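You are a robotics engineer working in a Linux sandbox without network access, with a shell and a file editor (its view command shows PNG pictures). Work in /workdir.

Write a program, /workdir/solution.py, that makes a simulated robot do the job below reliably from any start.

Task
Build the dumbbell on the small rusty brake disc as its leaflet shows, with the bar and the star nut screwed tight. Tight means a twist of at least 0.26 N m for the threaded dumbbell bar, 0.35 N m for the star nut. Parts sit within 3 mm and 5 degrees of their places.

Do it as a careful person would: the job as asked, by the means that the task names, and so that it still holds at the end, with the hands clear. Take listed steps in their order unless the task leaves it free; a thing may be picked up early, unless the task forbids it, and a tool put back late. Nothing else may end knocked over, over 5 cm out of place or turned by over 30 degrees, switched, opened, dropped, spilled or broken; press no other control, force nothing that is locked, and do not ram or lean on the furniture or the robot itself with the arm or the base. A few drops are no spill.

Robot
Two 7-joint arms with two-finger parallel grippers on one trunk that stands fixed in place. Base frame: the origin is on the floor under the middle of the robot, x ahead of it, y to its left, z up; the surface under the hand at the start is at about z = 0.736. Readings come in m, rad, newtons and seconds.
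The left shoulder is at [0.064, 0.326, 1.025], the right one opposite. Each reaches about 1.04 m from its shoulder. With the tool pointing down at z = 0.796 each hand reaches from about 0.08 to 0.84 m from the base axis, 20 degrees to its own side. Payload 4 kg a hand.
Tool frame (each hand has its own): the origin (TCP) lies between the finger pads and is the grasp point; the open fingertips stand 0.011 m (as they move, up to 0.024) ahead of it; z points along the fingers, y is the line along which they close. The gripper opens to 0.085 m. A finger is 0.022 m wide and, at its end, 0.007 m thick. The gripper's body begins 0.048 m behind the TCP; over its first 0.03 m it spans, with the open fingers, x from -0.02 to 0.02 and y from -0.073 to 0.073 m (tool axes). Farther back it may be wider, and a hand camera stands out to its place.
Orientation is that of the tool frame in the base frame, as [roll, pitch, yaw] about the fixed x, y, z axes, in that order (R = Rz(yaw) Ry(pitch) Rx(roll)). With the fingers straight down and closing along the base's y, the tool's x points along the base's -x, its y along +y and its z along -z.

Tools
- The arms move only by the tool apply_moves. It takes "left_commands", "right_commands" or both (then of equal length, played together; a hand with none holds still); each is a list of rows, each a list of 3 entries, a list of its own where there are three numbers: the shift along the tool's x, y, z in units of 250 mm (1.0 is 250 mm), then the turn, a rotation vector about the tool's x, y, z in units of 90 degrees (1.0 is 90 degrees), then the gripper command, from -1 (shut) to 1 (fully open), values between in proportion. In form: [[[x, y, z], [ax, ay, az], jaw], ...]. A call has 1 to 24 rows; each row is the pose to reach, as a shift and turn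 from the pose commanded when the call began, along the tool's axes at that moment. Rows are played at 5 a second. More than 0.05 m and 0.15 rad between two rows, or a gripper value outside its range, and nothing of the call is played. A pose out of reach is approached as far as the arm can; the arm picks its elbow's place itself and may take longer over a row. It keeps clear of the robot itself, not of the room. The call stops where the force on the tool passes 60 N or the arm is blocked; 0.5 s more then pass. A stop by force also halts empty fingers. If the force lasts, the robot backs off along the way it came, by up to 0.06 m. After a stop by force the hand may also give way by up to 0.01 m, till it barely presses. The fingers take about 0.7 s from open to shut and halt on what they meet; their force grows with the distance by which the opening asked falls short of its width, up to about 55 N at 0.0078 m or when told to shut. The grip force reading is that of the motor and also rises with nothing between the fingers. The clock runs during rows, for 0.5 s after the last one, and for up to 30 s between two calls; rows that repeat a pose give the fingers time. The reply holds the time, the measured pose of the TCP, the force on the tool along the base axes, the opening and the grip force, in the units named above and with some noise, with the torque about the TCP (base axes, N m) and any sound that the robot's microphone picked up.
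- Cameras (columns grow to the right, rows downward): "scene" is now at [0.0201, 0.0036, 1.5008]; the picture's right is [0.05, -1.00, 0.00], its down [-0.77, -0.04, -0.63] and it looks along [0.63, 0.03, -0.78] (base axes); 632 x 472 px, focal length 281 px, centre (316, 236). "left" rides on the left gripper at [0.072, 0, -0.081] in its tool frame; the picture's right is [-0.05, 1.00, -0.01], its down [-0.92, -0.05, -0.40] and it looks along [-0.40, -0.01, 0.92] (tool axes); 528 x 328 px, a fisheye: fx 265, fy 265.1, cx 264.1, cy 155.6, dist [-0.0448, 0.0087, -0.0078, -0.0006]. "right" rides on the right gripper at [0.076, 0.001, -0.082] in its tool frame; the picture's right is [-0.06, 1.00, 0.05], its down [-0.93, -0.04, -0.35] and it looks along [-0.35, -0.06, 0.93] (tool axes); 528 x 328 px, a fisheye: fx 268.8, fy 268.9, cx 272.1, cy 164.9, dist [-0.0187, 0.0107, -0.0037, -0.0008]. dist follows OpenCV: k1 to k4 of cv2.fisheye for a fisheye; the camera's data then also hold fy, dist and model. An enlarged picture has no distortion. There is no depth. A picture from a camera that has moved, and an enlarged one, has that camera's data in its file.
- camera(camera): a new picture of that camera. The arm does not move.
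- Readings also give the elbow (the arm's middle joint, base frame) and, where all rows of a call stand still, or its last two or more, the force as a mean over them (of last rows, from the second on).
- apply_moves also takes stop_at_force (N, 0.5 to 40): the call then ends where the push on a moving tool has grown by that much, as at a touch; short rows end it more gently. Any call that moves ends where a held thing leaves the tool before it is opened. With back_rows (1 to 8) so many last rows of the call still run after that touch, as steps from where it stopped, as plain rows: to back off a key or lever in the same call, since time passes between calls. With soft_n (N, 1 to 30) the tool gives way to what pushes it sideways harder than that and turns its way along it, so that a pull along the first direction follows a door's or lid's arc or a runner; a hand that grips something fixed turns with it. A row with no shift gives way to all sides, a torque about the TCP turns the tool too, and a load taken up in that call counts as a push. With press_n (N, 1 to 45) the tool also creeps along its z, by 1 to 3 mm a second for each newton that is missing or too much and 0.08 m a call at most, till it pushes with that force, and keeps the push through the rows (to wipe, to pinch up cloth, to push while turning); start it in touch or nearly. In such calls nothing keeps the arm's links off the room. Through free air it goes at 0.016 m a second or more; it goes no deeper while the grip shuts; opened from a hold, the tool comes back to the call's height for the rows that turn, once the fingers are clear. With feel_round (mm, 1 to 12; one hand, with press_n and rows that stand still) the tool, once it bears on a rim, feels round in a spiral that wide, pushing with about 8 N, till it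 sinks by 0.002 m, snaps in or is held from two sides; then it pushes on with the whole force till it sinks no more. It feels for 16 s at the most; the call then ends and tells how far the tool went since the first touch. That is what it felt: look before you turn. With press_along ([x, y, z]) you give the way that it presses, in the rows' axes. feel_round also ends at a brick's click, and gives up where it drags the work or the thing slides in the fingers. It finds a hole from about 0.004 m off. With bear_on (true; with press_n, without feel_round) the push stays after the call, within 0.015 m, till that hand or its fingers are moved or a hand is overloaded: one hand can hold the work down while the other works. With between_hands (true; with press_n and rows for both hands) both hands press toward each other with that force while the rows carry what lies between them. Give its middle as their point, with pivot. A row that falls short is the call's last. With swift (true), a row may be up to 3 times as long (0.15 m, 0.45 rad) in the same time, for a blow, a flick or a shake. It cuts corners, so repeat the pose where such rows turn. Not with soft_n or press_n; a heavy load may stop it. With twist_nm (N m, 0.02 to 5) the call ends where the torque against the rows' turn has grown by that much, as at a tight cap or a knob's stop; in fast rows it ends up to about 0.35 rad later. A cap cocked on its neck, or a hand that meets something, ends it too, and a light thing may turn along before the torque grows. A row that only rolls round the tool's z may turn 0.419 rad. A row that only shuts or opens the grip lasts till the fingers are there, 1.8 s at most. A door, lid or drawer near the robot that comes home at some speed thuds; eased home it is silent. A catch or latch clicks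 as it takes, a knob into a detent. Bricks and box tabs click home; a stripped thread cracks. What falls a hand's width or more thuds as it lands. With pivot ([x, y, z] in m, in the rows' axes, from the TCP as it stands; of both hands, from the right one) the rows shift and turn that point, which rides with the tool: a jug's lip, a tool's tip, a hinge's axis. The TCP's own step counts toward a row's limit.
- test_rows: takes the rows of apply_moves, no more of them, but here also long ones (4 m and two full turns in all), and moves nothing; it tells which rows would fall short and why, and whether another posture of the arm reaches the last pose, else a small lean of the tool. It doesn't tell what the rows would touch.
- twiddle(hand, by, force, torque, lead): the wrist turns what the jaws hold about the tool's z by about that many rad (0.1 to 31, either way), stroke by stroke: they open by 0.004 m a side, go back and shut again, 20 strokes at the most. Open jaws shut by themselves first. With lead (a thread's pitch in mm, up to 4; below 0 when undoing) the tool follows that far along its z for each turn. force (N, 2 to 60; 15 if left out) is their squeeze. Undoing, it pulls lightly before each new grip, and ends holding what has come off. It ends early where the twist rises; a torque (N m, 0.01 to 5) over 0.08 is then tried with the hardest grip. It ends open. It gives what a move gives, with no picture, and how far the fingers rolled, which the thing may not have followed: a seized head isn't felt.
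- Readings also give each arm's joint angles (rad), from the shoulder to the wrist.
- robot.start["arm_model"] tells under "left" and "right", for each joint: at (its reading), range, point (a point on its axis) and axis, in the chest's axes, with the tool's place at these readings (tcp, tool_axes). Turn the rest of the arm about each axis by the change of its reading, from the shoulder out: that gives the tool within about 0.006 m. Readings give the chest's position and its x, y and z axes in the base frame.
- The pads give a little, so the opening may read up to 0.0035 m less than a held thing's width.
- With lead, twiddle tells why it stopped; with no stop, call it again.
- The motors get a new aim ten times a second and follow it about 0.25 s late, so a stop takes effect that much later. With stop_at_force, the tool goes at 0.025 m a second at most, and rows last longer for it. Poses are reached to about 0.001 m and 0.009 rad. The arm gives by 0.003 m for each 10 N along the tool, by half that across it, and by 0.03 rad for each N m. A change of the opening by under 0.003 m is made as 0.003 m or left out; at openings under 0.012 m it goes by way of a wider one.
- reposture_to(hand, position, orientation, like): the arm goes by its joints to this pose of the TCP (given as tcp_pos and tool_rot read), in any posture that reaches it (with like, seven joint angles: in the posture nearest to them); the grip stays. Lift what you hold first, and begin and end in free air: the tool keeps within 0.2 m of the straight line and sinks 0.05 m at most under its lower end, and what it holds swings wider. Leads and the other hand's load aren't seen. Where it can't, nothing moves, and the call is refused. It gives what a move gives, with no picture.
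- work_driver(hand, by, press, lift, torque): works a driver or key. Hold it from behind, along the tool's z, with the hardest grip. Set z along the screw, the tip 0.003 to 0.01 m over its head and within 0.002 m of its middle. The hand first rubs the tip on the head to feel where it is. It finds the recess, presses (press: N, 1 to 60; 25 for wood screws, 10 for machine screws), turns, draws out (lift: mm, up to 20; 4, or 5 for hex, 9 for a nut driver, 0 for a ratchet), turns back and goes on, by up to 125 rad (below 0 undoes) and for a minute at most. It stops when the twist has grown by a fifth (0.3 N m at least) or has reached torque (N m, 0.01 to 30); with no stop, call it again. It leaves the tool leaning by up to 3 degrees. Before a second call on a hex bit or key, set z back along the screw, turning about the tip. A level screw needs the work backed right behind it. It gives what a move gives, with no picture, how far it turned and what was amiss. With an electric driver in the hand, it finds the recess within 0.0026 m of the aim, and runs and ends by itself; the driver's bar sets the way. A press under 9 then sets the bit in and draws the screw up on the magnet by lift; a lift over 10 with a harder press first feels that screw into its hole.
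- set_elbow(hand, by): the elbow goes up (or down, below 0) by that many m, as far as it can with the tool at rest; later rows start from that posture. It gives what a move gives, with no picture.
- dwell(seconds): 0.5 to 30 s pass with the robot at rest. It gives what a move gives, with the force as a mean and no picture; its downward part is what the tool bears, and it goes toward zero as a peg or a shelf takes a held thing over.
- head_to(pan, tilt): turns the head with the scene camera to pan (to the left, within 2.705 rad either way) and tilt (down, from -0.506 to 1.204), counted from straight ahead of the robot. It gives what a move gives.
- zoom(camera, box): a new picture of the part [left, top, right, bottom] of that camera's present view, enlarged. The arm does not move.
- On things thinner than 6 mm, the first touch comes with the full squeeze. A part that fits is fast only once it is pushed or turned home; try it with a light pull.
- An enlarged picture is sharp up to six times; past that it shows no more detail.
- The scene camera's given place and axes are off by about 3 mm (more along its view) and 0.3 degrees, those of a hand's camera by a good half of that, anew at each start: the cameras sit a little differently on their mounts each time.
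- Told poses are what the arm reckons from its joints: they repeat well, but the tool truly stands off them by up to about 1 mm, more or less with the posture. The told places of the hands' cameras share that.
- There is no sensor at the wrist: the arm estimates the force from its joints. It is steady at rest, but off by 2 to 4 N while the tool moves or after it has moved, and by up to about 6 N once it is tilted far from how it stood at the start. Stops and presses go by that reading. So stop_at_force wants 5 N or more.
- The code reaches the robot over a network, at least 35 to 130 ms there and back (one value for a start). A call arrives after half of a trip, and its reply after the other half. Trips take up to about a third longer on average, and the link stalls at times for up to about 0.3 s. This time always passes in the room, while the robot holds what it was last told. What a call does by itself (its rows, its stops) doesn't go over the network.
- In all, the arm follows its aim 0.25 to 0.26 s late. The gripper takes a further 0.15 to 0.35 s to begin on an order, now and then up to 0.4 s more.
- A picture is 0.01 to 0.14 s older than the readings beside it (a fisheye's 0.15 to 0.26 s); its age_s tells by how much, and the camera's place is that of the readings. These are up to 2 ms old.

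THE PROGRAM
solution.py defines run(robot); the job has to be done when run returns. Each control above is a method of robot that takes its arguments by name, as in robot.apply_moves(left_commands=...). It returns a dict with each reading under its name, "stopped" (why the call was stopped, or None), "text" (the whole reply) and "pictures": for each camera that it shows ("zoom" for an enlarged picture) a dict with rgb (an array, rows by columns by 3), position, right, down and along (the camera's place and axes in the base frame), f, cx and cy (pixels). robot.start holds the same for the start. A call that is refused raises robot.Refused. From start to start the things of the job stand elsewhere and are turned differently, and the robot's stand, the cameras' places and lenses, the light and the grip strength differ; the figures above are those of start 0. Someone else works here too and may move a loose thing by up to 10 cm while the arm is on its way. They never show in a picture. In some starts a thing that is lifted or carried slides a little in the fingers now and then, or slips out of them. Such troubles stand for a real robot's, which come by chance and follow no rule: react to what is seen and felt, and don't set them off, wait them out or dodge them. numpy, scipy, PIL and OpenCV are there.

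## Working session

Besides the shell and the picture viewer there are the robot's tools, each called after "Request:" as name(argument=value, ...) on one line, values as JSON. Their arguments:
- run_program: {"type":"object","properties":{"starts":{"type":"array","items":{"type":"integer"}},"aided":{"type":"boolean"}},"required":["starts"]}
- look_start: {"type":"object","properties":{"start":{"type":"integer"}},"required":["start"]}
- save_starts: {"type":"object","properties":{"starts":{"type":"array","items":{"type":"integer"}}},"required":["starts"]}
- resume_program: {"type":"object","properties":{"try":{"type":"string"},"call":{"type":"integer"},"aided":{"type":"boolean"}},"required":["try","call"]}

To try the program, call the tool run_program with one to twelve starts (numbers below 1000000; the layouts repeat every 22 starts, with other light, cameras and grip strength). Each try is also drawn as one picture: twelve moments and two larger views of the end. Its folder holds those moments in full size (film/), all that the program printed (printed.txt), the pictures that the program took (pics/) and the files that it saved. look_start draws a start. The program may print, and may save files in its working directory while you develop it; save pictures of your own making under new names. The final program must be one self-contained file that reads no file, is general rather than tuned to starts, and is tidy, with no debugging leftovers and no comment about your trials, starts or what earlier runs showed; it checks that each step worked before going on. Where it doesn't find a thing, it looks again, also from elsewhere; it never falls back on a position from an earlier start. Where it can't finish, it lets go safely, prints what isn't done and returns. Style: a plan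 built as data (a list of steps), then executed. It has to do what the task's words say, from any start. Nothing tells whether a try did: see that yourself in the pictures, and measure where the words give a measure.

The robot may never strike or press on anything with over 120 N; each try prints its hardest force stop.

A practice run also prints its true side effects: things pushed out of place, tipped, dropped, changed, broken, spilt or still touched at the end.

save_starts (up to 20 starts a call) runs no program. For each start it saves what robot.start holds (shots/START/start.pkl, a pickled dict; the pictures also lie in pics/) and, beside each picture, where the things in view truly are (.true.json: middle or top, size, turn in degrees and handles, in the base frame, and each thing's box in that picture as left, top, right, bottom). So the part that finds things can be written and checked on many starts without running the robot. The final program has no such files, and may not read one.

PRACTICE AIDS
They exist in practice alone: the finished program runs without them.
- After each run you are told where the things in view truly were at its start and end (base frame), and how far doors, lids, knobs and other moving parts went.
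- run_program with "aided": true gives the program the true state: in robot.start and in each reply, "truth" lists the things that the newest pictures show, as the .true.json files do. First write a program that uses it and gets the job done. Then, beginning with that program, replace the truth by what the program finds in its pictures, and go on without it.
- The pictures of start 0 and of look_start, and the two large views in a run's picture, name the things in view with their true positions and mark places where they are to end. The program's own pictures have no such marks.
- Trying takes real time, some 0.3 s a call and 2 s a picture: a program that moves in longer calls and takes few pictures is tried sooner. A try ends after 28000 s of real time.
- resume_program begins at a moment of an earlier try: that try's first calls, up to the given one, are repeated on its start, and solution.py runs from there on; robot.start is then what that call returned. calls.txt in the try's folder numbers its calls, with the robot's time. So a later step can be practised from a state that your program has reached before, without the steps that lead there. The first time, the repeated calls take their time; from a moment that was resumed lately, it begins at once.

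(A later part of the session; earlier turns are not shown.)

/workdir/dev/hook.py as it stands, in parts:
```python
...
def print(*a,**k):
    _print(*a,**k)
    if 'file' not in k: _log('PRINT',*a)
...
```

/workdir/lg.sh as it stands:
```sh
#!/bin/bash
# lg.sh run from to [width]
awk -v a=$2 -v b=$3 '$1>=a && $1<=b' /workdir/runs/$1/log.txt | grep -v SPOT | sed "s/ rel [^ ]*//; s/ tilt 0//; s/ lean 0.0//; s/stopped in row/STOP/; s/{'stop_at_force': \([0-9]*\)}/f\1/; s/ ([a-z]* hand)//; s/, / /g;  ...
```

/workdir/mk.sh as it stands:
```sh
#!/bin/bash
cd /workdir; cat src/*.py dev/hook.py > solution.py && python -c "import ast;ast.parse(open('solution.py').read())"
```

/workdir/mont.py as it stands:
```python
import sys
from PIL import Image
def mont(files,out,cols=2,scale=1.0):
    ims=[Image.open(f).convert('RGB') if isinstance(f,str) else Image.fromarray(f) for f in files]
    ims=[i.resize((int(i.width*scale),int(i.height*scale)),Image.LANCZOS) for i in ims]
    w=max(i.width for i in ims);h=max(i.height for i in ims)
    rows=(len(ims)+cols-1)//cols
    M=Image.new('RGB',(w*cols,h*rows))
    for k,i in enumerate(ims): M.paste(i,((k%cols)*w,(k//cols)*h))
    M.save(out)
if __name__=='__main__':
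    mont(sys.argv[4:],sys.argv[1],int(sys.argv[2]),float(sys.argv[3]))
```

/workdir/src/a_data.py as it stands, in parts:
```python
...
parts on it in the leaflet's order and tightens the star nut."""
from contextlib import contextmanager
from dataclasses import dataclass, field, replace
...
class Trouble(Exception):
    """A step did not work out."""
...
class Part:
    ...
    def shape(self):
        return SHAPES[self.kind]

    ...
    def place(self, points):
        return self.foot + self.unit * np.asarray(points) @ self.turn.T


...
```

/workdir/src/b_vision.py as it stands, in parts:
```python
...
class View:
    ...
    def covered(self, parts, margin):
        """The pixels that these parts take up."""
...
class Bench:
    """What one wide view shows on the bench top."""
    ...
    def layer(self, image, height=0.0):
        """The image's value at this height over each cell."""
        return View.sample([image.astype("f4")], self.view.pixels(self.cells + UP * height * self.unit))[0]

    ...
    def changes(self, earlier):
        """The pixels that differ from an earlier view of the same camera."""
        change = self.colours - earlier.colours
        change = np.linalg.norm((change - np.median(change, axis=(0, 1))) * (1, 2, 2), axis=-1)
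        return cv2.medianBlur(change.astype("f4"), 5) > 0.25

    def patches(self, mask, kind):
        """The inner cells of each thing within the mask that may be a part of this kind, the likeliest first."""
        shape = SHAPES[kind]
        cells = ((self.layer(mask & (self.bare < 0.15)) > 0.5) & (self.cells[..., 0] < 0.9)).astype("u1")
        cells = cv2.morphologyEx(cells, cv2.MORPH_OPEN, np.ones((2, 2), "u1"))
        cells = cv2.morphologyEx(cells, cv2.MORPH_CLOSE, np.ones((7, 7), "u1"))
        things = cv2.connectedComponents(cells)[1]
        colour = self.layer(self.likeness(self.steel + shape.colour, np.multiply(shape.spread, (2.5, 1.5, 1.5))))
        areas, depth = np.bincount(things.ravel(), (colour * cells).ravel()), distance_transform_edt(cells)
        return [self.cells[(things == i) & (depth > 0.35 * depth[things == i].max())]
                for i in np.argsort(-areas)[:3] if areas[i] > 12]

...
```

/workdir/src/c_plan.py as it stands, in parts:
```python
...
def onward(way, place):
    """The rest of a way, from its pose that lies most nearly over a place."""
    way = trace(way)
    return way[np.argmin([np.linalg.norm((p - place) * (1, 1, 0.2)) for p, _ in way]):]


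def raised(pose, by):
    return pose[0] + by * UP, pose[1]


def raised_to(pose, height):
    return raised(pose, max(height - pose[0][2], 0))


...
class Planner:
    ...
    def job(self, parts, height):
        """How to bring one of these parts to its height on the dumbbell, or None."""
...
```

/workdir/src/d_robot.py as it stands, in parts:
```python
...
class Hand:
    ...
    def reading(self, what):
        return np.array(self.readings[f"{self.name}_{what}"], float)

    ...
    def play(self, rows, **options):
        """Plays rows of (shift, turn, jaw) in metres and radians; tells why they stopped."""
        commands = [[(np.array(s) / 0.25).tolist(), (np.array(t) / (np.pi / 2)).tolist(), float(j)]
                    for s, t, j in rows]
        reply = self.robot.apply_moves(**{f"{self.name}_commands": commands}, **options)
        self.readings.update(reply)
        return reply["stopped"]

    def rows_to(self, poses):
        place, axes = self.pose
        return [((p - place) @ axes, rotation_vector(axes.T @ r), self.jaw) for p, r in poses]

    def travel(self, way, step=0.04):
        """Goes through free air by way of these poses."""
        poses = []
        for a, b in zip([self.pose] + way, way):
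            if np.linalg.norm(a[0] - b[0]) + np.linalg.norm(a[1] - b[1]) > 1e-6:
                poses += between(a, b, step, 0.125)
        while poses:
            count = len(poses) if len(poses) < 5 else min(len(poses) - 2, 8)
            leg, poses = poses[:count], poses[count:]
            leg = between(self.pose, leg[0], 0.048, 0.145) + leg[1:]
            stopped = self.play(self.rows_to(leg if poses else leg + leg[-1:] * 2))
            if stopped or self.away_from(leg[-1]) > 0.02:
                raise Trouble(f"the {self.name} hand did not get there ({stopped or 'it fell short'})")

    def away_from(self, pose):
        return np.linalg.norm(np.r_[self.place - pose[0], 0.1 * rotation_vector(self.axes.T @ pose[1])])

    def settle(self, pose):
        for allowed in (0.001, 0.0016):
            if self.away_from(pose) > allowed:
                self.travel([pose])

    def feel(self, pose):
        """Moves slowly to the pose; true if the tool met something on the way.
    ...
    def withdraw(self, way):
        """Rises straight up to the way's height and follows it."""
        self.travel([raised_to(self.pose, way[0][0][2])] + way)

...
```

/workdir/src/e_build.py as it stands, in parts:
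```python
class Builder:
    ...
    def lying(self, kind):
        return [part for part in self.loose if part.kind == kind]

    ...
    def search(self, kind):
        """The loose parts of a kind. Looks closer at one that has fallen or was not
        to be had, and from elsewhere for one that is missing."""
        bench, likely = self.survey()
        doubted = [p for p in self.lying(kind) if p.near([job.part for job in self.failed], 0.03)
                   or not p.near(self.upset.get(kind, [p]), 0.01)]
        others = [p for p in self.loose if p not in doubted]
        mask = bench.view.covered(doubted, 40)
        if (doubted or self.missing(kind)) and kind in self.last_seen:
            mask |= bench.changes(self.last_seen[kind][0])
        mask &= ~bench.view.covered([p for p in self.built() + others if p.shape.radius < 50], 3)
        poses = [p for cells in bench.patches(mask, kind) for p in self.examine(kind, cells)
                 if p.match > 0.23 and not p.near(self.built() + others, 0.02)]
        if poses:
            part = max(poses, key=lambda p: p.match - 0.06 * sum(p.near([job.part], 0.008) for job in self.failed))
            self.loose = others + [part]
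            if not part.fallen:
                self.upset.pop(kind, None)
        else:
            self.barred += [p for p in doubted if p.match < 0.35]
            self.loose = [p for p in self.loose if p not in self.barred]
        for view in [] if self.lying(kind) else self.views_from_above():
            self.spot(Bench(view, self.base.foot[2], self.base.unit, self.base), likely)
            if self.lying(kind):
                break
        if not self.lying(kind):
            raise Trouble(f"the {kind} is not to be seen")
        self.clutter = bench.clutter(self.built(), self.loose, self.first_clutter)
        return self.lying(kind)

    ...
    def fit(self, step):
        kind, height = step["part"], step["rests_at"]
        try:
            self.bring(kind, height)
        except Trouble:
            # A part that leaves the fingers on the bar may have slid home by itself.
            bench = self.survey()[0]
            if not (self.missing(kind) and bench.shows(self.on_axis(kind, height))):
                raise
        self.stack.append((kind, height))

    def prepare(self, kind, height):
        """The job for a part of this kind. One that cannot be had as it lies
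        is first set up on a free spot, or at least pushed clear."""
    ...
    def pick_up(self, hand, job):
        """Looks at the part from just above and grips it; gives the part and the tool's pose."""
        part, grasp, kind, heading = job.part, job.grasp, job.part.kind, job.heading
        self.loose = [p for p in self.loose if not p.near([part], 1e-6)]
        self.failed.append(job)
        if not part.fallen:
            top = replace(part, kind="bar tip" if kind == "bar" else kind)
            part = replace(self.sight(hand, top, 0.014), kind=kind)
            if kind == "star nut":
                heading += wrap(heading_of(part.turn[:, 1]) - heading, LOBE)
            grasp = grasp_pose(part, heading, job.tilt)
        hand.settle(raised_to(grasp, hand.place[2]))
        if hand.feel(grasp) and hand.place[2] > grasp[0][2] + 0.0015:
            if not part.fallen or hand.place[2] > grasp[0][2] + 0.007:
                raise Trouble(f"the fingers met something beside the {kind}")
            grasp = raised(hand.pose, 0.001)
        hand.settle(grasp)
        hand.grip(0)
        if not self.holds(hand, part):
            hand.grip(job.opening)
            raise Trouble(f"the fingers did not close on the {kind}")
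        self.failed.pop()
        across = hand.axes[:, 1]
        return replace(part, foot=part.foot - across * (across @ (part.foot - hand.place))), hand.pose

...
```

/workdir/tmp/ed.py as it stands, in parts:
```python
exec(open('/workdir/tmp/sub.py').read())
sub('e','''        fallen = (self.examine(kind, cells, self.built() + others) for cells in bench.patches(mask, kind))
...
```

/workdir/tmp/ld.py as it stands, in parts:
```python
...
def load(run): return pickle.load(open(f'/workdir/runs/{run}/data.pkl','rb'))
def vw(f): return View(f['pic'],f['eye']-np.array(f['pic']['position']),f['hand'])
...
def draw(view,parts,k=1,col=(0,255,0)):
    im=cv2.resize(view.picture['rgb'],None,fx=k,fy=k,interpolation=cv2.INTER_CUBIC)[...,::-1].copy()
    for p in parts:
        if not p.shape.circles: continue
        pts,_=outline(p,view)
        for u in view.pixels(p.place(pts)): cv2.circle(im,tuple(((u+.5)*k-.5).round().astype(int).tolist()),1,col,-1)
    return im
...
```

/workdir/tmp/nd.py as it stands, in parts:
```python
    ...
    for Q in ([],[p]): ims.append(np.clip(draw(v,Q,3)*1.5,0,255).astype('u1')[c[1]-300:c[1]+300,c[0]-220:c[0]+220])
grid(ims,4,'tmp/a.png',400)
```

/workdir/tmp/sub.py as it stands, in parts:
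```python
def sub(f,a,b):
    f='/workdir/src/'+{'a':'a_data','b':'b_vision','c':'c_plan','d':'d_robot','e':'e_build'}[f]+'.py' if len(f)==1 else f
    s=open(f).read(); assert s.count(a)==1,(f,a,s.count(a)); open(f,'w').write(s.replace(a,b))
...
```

```bash
cd /workdir && cat tmp/sub.py && python - <<'E'
exec(open('tmp/sub.py').read())
sub('a',"from contextlib import contextmanager","from contextlib import contextmanager, suppress")
sub('d','''        poses = []
        for a, b in zip([self.pose] + way, way):''','''        poses, retried = [], False
        for a, b in zip([self.pose] + way, way):''')
sub('d','''            if stopped or self.away_from(leg[-1]) > 0.02:
                raise Trouble(f"the {self.name} hand did not get there ({stopped or 'it fell short'})")
''','''            short = self.away_from(leg[-1]) > 0.02
            if stopped or short and retried or np.linalg.norm(self.reading("ft_force")) > 40:
                raise Trouble(f"the {self.name} hand did not get there ({stopped or 'it is held back'})")
            if short:
                poses, retried = leg[-1:] + poses, True
''')
sub('e','''        except Trouble:
            hand.play(hand.rows_to([hand.pose] * 3))
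            if hand.opening > part.shape.held_by[0] * part.unit:
                hand.withdraw(onward(job.carry[::-1], hand.place))
                hand.settle(raised(grasp, 0.03))
                hand.feel(raised(grasp, -0.001))
            self.upset[part.kind] = self.lying(part.kind)
            raise
''','''        except (Trouble, self.robot.Refused):
            self.upset[part.kind] = self.lying(part.kind)
            hand.play(hand.rows_to([hand.pose] * 3))
            if hand.opening > part.shape.held_by[0] * part.unit:
                with suppress(Trouble):
                    hand.withdraw(onward(job.carry[::-1], hand.place))
                    hand.settle(raised(grasp, 0.03))
                hand.feel(raised(hand.pose, grasp[0][2] - 0.001 - hand.place[2]))
            raise
''')
E
grep -h " mv " runs/02*/log.txt | python -c "
import sys,re,numpy as np
m=[]
for l in sys.stdin:
    if 'press_n' in l or 'stop_at_force' in l or 'twist_nm' in l: continue
    F=eval(re.search(r'F (\[[^]]*\])',l).group(1)); n=np.linalg.norm(F)
    if n>24: m.append((n,l[:150]))
for n,l in sorted(m)[::-1][:25]: print(round(n),l.strip())
"
```

```text
def sub(f,a,b):
    f='/workdir/src/'+{'a':'a_data','b':'b_vision','c':'c_plan','d':'d_robot','e':'e_build'}[f]+'.py' if len(f)==1 else f
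    s=open(f).read(); assert s.count(a)==1,(f,a,s.count(a)); open(f,'w').write(s.replace(a,b))
def cut(f,a,b,new):
    f='/workdir/src/'+{'a':'a_data','b':'b_vision','c':'c_plan','d':'d_robot','e':'e_build'}[f[0]]+'.py'; s=open(f).read(); i=s.index(a); j=s.index(b,i); open(f,'w').write(s[:i]+new+s[j:])
50 172   mv r 242.0 3  [0.5469, -0.1035, 0.9876] 2.653 F [10.2, 22.8, 43.7] Mz 0.15 w 0.0189 69.6 rel -86.0/5.0/15.0 q [1.0, 1.3, 2.1, 1.6, -1.5, 2.1, -3
50 175   mv r 244.4 3  [0.5469, -0.1035, 0.9876] 2.653 F [10.1, 22.8, 43.7] Mz 0.17 w 0.0189 69.9 rel -86.0/5.0/15.0 q [1.0, 1.3, 2.1, 1.6, -1.5, 2.1, -3
50 165   mv r 236.3 3  [0.5469, -0.1034, 0.9876] 2.653 F [10.1, 22.8, 43.7] Mz 0.17 w 0.0189 69.5 rel -86.0/5.0/15.0 q [1.0, 1.3, 2.1, 1.6, -1.5, 2.1, -3
50 176   mv r 245.2 3  [0.5469, -0.1035, 0.9876] 2.653 F [10.3, 22.9, 43.6] Mz 0.14 w 0.0189 69.7 rel -86.0/5.0/15.0 q [1.0, 1.3, 2.1, 1.6, -1.5, 2.1, -3
50 170   mv r 240.4 3  [0.5469, -0.1035, 0.9876] 2.653 F [10.1, 22.7, 43.7] Mz 0.18 w 0.0189 69.9 rel -86.0/5.0/15.0 q [1.0, 1.3, 2.1, 1.6, -1.5, 2.1, -3
50 173   mv r 242.8 3  [0.5469, -0.1035, 0.9876] 2.653 F [10.3, 22.8, 43.6] Mz 0.16 w 0.0189 69.9 rel -86.0/5.0/15.0 q [1.0, 1.3, 2.1, 1.6, -1.5, 2.1, -3
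50 163   mv r 234.7 3  [0.5469, -0.1034, 0.9876] 2.653 F [10.0, 22.7, 43.7] Mz 0.18 w 0.0189 69.8 rel -86.0/5.0/15.0 q [1.0, 1.3, 2.1, 1.6, -1.5, 2.1, -3
50 171   mv r 241.2 3  [0.5469, -0.1035, 0.9876] 2.653 F [10.2, 22.8, 43.6] Mz 0.17 w 0.0189 70.0 rel -86.0/5.0/15.0 q [1.0, 1.3, 2.1, 1.6, -1.5, 2.1, -3
50 169   mv r 239.6 3  [0.5469, -0.1035, 0.9876] 2.653 F [10.2, 22.8, 43.6] Mz 0.17 w 0.0189 69.5 rel -86.0/5.0/15.0 q [1.0, 1.3, 2.1, 1.6, -1.5, 2.1, -3
50 168   mv r 238.8 3  [0.5469, -0.1035, 0.9876] 2.653 F [10.2, 22.8, 43.6] Mz 0.17 w 0.0189 69.9 rel -86.0/5.0/15.0 q [1.0, 1.3, 2.1, 1.6, -1.5, 2.1, -3
50 177   mv r 246.0 3  [0.5469, -0.1035, 0.9876] 2.653 F [10.1, 22.8, 43.6] Mz 0.16 w 0.0189 69.8 rel -86.0/4.0/16.0 q [1.0, 1.3, 2.1, 1.6, -1.5, 2.1, -3
50 166   mv r 237.2 3  [0.5469, -0.1034, 0.9876] 2.653 F [10.1, 22.8, 43.6] Mz 0.18 w 0.0189 69.9 rel -86.0/5.0/15.0 q [1.0, 1.3, 2.1, 1.6, -1.5, 2.1, -3
50 164   mv r 235.5 3  [0.5469, -0.1034, 0.9876] 2.653 F [10.1, 22.8, 43.6] Mz 0.17 w 0.0189 69.8 rel -86.0/5.0/15.0 q [1.0, 1.3, 2.1, 1.6, -1.5, 2.1, -3
50 167   mv r 238.0 3  [0.5469, -0.1035, 0.9876] 2.653 F [10.1, 22.7, 43.6] Mz 0.18 w 0.0189 70.0 rel -86.0/5.0/15.0 q [1.0, 1.3, 2.1, 1.6, -1.5, 2.1, -3
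50 174   mv r 243.6 3  [0.5469, -0.1035, 0.9876] 2.653 F [10.1, 22.8, 43.5] Mz 0.17 w 0.0189 70.2 rel -86.0/5.0/15.0 q [1.0, 1.3, 2.1, 1.6, -1.5, 2.1, -3
50 162   mv r 233.9 3  [0.5469, -0.1034, 0.9876] 2.655 F [10.1, 22.7, 43.5] Mz 0.18 w 0.0189 69.6 rel -86.0/5.0/15.0 q [1.0, 1.3, 2.1, 1.6, -1.5, 2.1, -3
49 196   mv r 416.7 3  [0.5329, -0.1159, 0.8474] 1.409 F [6.0, 6.1, 48.7] Mz -0.17 w 0.0585 67.9 rel -86.0/335.0/45.0 q [-0.4, 0.9, -0.4, 1.8, 2.1, -0.8,
49 195   mv r 415.5 4  [0.5329, -0.1159, 0.8474] 1.409 F [6.1, 5.6, 48.7] Mz 0.03 w 0.0585 68.6 rel -86.0/335.0/45.0 q [-0.4, 0.9, -0.4, 1.8, 2.1, -0.8,
46 178   mv r 247.6 2  [0.5444, -0.1087, 0.9838] 2.644 F [8.9, 22.8, 38.6] Mz 0.13 w 0.0381 21.0 rel -86.0/5.0/15.0 q [1.0, 1.3, 2.1, 1.6, -1.5, 2.0, -3.
42 10808   mv r 8829.6 3  [0.5009, -0.0982, 0.9721] 2.634 F [13.2, 23.8, 32.3] Mz 0.61 w 0.02 41.8 rel -115.0/5.0/40.0 q [1.2, 1.3, 2.2, 1.7, -1.4, 2.1,
42 10807   mv r 8828.4 3  [0.5016, -0.0978, 0.9719] 2.641 F [13.4, 25.0, 30.7] Mz 0.53 w 0.02 41.5 rel -115.0/5.0/40.0 q [1.1, 1.3, 2.2, 1.7, -1.4, 2.1,
40 10806   mv r 8827.2 3  [0.5028, -0.0964, 0.9722] 2.649 F [12.4, 24.3, 29.1] Mz 0.38 w 0.0196 42.3 rel -115.0/5.0/40.0 q [1.2, 1.3, 2.2, 1.7, -1.4, 2.0
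39 10805   mv r 8826.0 3  [0.5042, -0.095, 0.9722] 2.662 F [13.1, 22.9, 28.6] Mz 0.54 w 0.0196 41.9 rel -115.0/5.0/40.0 q [1.1, 1.3, 2.2, 1.6, -1.4, 2.0,
38 10804   mv r 8824.7 3  [0.505, -0.0935, 0.9721] 2.672 F [12.0, 22.6, 27.9] Mz 0.44 w 0.0196 41.7 rel -115.0/5.0/40.0 q [1.1, 1.3, 2.1, 1.6, -1.4, 2.1,
38 53   mv l 111.4 3  [0.6622, 0.2342, 0.9057] -0.712 F [-8.4, 5.3, 36.2] Mz -1.07 w 0.0204 48.0 rel -90.0/140.0/212.0 q [-0.3, 0.8, -0.1, 2.0, 1.0, -1.0
```

```bash
cd /workdir && grep " mv " runs/02[12]*/log.txt | python -c "
import sys,re,numpy as np
m=[]
for l in sys.stdin:
    if 'press_n' in l : continue
    F=eval(re.search(r'F (\[[^]]*\])',l).group(1)); n=np.linalg.norm(F)
    if n>24: m.append((n,l[5:150].replace('/log.txt','')))
for n,l in sorted(m)[::-1][:14]: print(round(n),l.strip())
"; cat dev/drop.py
```

```text
49 022_start7:196   mv r 416.7 3  [0.5329, -0.1159, 0.8474] 1.409 F [6.0, 6.1, 48.7] Mz -0.17 w 0.0585 67.9 rel -86.0/335.0/45.0 q [-0.4, 0.
49 022_start7:195   mv r 415.5 4  [0.5329, -0.1159, 0.8474] 1.409 F [6.1, 5.6, 48.7] Mz 0.03 w 0.0585 68.6 rel -86.0/335.0/45.0 q [-0.4, 0.9
38 021_start2:53   mv l 111.4 3  [0.6622, 0.2342, 0.9057] -0.712 F [-8.4, 5.3, 36.2] Mz -1.07 w 0.0204 48.0 rel -90.0/140.0/212.0 q [-0.3, 0
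37 021_start7:55   mv l 113.9 3  [0.6766, 0.1836, 0.9041] -0.915 F [-3.1, 11.7, 35.4] Mz 0.0 w 0.0185 69.0 rel -79.0/6.0/7.0 q [-0.4, 0.9, -
34 021_start7:249   mv r 479.2 2  [0.5453, -0.1297, 0.839] 1.419 F [2.8, -5.5, 33.6] Mz 0.44 w 0.0 56.0 rel -86.0/29.0/351.0 q [-0.4, 0.9, -
34 021_start7:250   mv r 480.4 3  [0.5454, -0.1298, 0.8389] 1.419 F [2.8, -5.4, 33.4] Mz 0.39 w 0.0 55.9 rel -86.0/29.0/351.0 q [-0.4, 0.9,
32 021_start7:246   mv r 474.4 4  [0.5458, -0.1277, 0.8392] 1.379 F [6.6, -1.0, 31.5] Mz 0.28 w 0.0585 68.5 rel -87.0/30.0/351.0 q [-0.3, 0.
31 021_start7:248   mv r 477.4 5  [0.5451, -0.1265, 0.8384] 1.395 F [5.3, -0.8, 30.3] Mz 0.31 w 0.0777 4.7 rel -86.0/29.0/351.0 q [-0.3, 0.9
31 021_start7:247   mv r 475.8 2  [0.5451, -0.1266, 0.8384] 1.394 F [5.1, -0.7, 30.2] Mz 0.26 w 0.0777 4.9 rel -86.0/29.0/351.0 q [-0.3, 0.9
29 022_start22:57   mv l 118.0 3  [0.7036, 0.2499, 0.9022] -0.7 F [-3.4, -1.1, 29.0] Mz 0.31 w 0.0204 84.8 rel -77.0/120.0/258.0 q [-0.3, 0.
29 021_start22:55   mv l 118.7 3  [0.7023, 0.2513, 0.9024] -0.723 F [-3.6, -1.5, 28.4] Mz 0.21 w 0.0204 84.5 rel -77.0/112.0/278.0 q [-0.3,
28 022_start52:58   mv l 120.9 3  [0.7038, 0.1183, 0.8956] -0.908 F [-4.7, 1.2, 27.9] Mz 0.13 w 0.0185 93.5 rel -103.0/136.0/187.0 q [-0.2,
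26 022_start7:56   mv l 116.5 3  [0.6768, 0.1839, 0.9029] -0.881 F [-4.3, 6.9, 25.2] Mz 0.18 w 0.0185 69.2 rel -79.0/12.0/1.0 q [-0.3, 0.9,
25 021_start49:53   mv l 123.7 3  [0.7173, 0.0851, 0.8996] -1.066 F [-3.5, 5.0, 24.5] Mz -0.26 w 0.0192 32.3 rel -88.0/108.0/265.0 q [-0.2,

# ---- forced drops, to practise the recovery
_DROP={}
_bring=Builder.bring
def _bring2(self,kind,height):
    if 'rng' not in _DROP:
        g=_DROP['rng']=np.random.default_rng(int(self.robot.start['pictures']['scene']['rgb'].sum())+SEED)
        _DROP['todo']=[k for k,p in CHANCE.items() if g.random()<p]; _log('PRINT todo',_DROP['todo'])
    _DROP['b']=self; return _bring(self,kind,height)
Builder.bring=_bring2
_wrap(Builder,'pick_up',lambda r,t,b,h,job:_DROP.update(job=job,part=r[0],grasp=r[1]))
_travel=Hand.travel
def _travel2(self,way,step=0.04):
    job=_DROP.get('job')
    if step==0.03 and job.enter and job.part.kind in _DROP['todo']:
        g,b,k=_DROP['rng'],_DROP['b'],job.part.kind; _DROP['todo'].remove(k); T=trace(way)
        at=lambda pose:b.carried(_DROP['part'],_DROP['grasp'],pose).foot-b.base.foot
        if k in('bar','grip','grey disc'): _travel(self,T[:1+int(g.random()*len(T)*.6)],step)
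        else:
            r=g.uniform(.055,.11) if k in('sprocket','guard') else g.uniform(.05,.075)
            T=[p for a,c in zip(T,T[1:]) for p in between(a,c,.005,.1)]
            i=next(i for i,p in enumerate(T) if np.hypot(*at(p)[:2])<r); _travel(self,T[:i:6]+[T[i]],step)
            if k in('sprocket','guard'): _travel(self,[raised(T[i],g.uniform(.05,.09)-at(T[i])[2])],step)
        _log('PRINT DROP',k,_mm(at(self.pose))); self.grip(job.opening); self.play([(np.zeros(3),np.zeros(3),self.jaw)]*5); self.grip(0)
        raise Trouble('dropped on purpose')
    return _travel(self,way,step)
Hand.travel=_travel2
```

```bash
cd /workdir && ./lg.sh 021_start2 44 60 150; ./lg.sh 022_start22 50 62 150
```

```text
44 mv l 98.8 3 f10 [0.6621 0.2333 0.8652] -0.691 F [3.6 2.4 2.1] Mz -0.93 w 0.0384 0.0 
45 mv l 100.4 2 [0.6619 0.2332 0.8651] -0.691 F [3.4 2.4 3.3] Mz -0.68 w 0.0204 48.6 
46 mv l 101.8 4 [0.663 0.2359 0.9052] -0.71 F [5.8 2.4 -7.4] Mz -0.89 w 0.0204 48.7 
46 PRINT DROP bar [158.2 170.3 57.7]
47 mv l 103.5 2 [0.6626 0.2356 0.9059] -0.712 F [6.2 1.4 1.5] Mz -0.97 w 0.0384 0.1 
48 mv l 105.0 5 [0.6626 0.2356 0.9058] -0.711 F [6.1 1.4 1.4] Mz -0.96 w 0.0384 0.0 
49 mv l 106.8 2 [0.6609 0.2321 0.9063] -0.682 F [2.4 -1.0 4.0] Mz -0.99 w 0.0209 49.2 
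50 mv l 108.0 3 [0.6609 0.2321 0.9063] -0.682 F [2.4 -1.0 4.2] Mz -1.0 w 0.0209 48.9 
51 mv l 109.1 3 [0.6631 0.2355 0.9061] -0.693 F [1.2 -0.6 3.9] Mz -1.07 w 0.0209 48.8 
52 mv l 110.3 3 [0.6618 0.2344 0.9057] -0.719 F [-3.6 2.3 19.5] Mz -1.13 w 0.0204 48.9 
53 mv l 111.4 3 [0.6622 0.2342 0.9057] -0.712 F [-8.4 5.3 36.2] Mz -1.07 w 0.0204 48.0 
54 mv l 112.7 2 f10 [0.6622 0.234 0.9052] -0.71 F [1.6 3.0 4.6] Mz -1.01 w 0.0204 49.0 STOP 1: the force on the tool changed by as much as was asked; 
55 mv l 113.8 2 f12 [0.6622 0.2343 0.9052] -0.708 F [3.5 2.8 3.0] Mz -1.02 w 0.0204 49.1 STOP 1: the force on the tool changed by as much as was asked
56 mv l 115.2 2 [0.6635 0.2341 0.9049] -0.724 F [6.1 2.2 1.2] Mz -0.95 w 0.0384 0.1 
57 mv l 117.4 8 [0.6353 0.2243 1.0913] -0.768 F [4.6 0.7 1.3] Mz -0.69 w 0.0389 0.0 
58 mv l 119.5 8 [0.4864 0.205 1.1034] -1.103 F [3.9 1.6 1.4] Mz -0.72 w 0.0384 0.0 
59 mv l 121.8 5 [0.5183 0.3363 1.1367] -0.867 F [3.6 2.0 0.6] Mz -0.79 w 0.0384 0.0 
60 mv l 123.2 4 [0.5298 0.3898 1.1496] -0.792 F [4.2 1.7 0.5] Mz -0.76 w 0.0389 0.0 
50 mv l 107.9 2 [0.6275 0.1654 0.9021] -0.916 F [1.6 -1.5 -1.2] Mz -0.03 w 0.0396 0.1 
51 mv l 109.5 5 [0.6275 0.1654 0.902] -0.916 F [1.5 -1.5 -0.9] Mz -0.02 w 0.0396 0.1 
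52 mv l 111.2 2 [0.6275 0.1654 0.902] -0.916 F [1.4 -1.3 -0.9] Mz -0.01 w 0.0204 84.5 
53 mv l 112.4 3 [0.6275 0.1654 0.902] -0.916 F [1.3 -1.5 -0.8] Mz 0.0 w 0.0204 84.9 
54 JUMP bar block [[0.703 0.247 0.752]] -> [0.723 0.274 0.752] hand 0.17
54 mv l 114.3 3 [0.663 0.2074 0.9021] -0.824 F [1.5 0.2 -1.2] Mz 0.07 w 0.0204 85.5 
55 JUMP star nut [[0.735 0.349 0.746]] -> [0.749 0.377 0.746] hand 0.21
55 JUMP bar block [[0.723 0.274 0.752]] -> [0.752 0.299 0.752] hand 0.17
55 mv l 115.7 4 [0.6992 0.2484 0.9021] -0.676 F [-0.5 -2.8 0.8] Mz 0.2 w 0.0204 84.8 
56 mv l 116.8 3 [0.7034 0.2498 0.9022] -0.701 F [-1.2 -1.1 16.7] Mz -0.04 w 0.0204 84.5 
57 mv l 118.0 3 [0.7036 0.2499 0.9022] -0.7 F [-3.4 -1.1 29.0] Mz 0.31 w 0.0204 84.8 
58 mv l 119.2 2 f10 [0.7054 0.25 0.9018] -0.694 F [-0.9 -1.6 1.7] Mz 0.13 w 0.0204 85.3 STOP 1: the force on the tool changed by as much as was asked;
59 mv l 120.4 2 f12 [0.7053 0.25 0.9017] -0.704 F [0.0 -1.5 1.2] Mz 0.08 w 0.0204 84.6 STOP 1: the force on the tool changed by as much as was asked; 
60 mv l 121.8 2 [0.7052 0.2502 0.9014] -0.704 F [1.3 -1.5 -0.9] Mz 0.05 w 0.0396 0.0 
61 mv l 124.1 8 [0.6755 0.2359 1.0901] -0.752 F [2.2 -1.2 -0.3] Mz -0.06 w 0.0396 0.0 
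62 mv l 126.3 8 [0.5054 0.1711 1.0948] -1.127 F [0.0 -2.5 -2.2] Mz 0.15 w 0.0396 0.0 
```

```bash
cd /workdir && python - <<'E'
exec(open('tmp/sub.py').read())
sub('e',"                    hand.settle(raised(grasp, 0.03))\n","                    hand.settle(raised_to(grasp, hand.place[2]))\n")
E
cat tmp/ld.py; python - <<'E'
exec(open('/workdir/tmp/ld.py').read())
D=load('022_start45')
print([v['n'] for v in D['views']])
E
```

```text
import pickle,glob,sys,os
sys.path.insert(0,'/workdir')
exec(''.join(open(f).read() for f in sorted(glob.glob('/workdir/src/*.py'))))
from mont import mont
def load(run): return pickle.load(open(f'/workdir/runs/{run}/data.pkl','rb'))
def vw(f): return View(f['pic'],f['eye']-np.array(f['pic']['position']),f['hand'])
NAME={'rim':'rusty','hub':'rusty','rusty disc':'rusty','grey disc':'grey','bar':'threaded','bar tip':'threaded','grip':'dumbbell grip','sprocket':'timing','guard':'hand g','washer':'thick brass','star nut':'star','block':'bar block'}
def tr(truth,kind,near=None):
    c=[(np.r_[t['centre'][:2],t['foot_top_z'][0]],t) for t in truth if t['name'].startswith(NAME[kind])]
    if not c: return None,None
    return min(c,key=lambda x:0 if near is None else np.linalg.norm(x[0]-near))
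def draw(view,parts,k=1,col=(0,255,0)):
    im=cv2.resize(view.picture['rgb'],None,fx=k,fy=k,interpolation=cv2.INTER_CUBIC)[...,::-1].copy()
    for p in parts:
        if not p.shape.circles: continue
        pts,_=outline(p,view)
        for u in view.pixels(p.place(pts)): cv2.circle(im,tuple(((u+.5)*k-.5).round().astype(int).tolist()),1,col,-1)
    return im
def grid(ims,cols,out,size=400):
    ims=[cv2.resize(i,(size,int(size*i.shape[0]/i.shape[1])),interpolation=cv2.INTER_AREA) for i in ims]
    h=max(i.shape[0] for i in ims); ims=[np.pad(i,((0,h-i.shape[0]),(0,0),(0,0))) for i in ims]
    while len(ims)%cols: ims.append(np.zeros_like(ims[0]))
    cv2.imwrite(out,np.vstack([np.hstack(ims[i:i+cols]) for i in range(0,len(ims),cols)]))
def mm(v): return np.round(np.array(v)*1e3,1).tolist()
[18, 32, 34, 61, 122, 150, 152, 193, 225, 250, 252, 291, 319, 348, 377, 405, 407, 444, 471, 473, 501]
```

```bash
cd /workdir && python - <<'E'
exec(open('/workdir/tmp/ld.py').read())
D=load('022_start45')
V={v['n']:v for v in D['views']}
def B(n):
    v=V[n]; base=Part(**v['base']); return Bench(vw(v),base.foot[2],base.unit,base),[Part(**p) for p in v['loose']]
b0,l0=B(444); b1,l1=B(473)
mask=b1.view.covered([p for p in l1 if p.kind=='star nut'],40)|b1.changes(b0)
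print([ (p.kind,p.foot,p.match) for p in l1],[len(c) for c in b1.patches(mask,'star nut')])
im=draw(b1.view,l1)
m=np.dstack([mask*120,(b1.bare<0.15)*120,(mask&(b1.bare<0.15))*255]).astype('u1')
cv2.imwrite('tmp/a.png',np.vstack([im,m]))
print(im.shape)
E
```

```text
[('star nut', array([0.50684343, 0.31714958, 0.74096714]), np.float64(0.5239158887000535)), ('block', array([0.72273704, 0.13445989, 0.74096714]), 0.0)] []
(472, 1054, 3)
```

View /workdir/tmp/a.png

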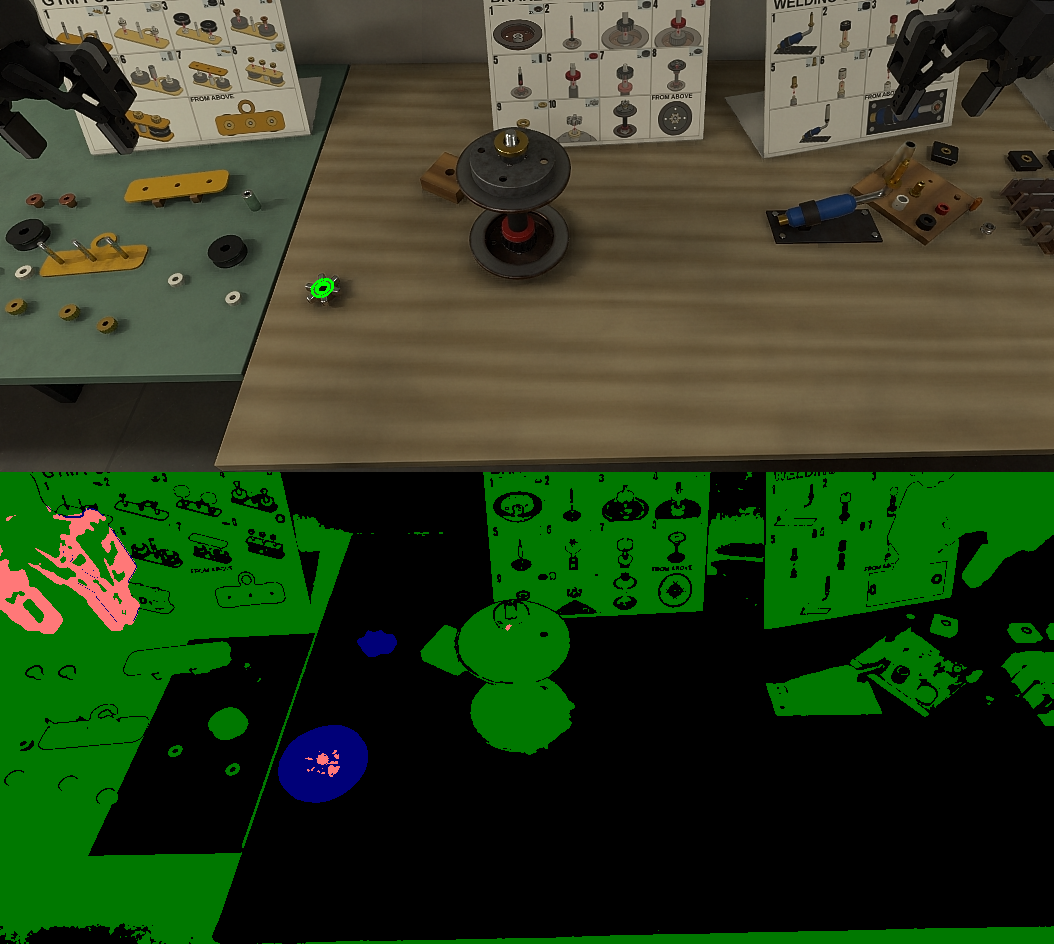

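```bash
cd /workdir && python - <<'E'
exec(open('tmp/sub.py').read())
sub('b',"self.layer(mask & (self.bare < 0.15)) > 0.5","self.layer(mask & (self.wood < 0.15)) > 0.5")
sub('e',"        mask = bench.view.covered(doubted, 40)\n","        mask = bench.view.covered(doubted, 0) | bench.view.covered(doubted, 40) & (bench.bare < 0.15)\n")
E
python - <<'E'
exec(open('/workdir/tmp/ld.py').read())
D=load('022_start45')
V={v['n']:v for v in D['views']}
def B(n):
    v=V[n]; base=Part(**v['base']); return Bench(vw(v),base.foot[2],base.unit,base),[Part(**p) for p in v['loose']]
b0,l0=B(444); b1,l1=B(473)
print([(len(c),c.mean(0)) for c in b1.patches(b1.changes(b0),'star nut')])
E
./mk.sh
```

```text
[(37, array([0.51545946, 0.32054054, 0.74096714]))]
```

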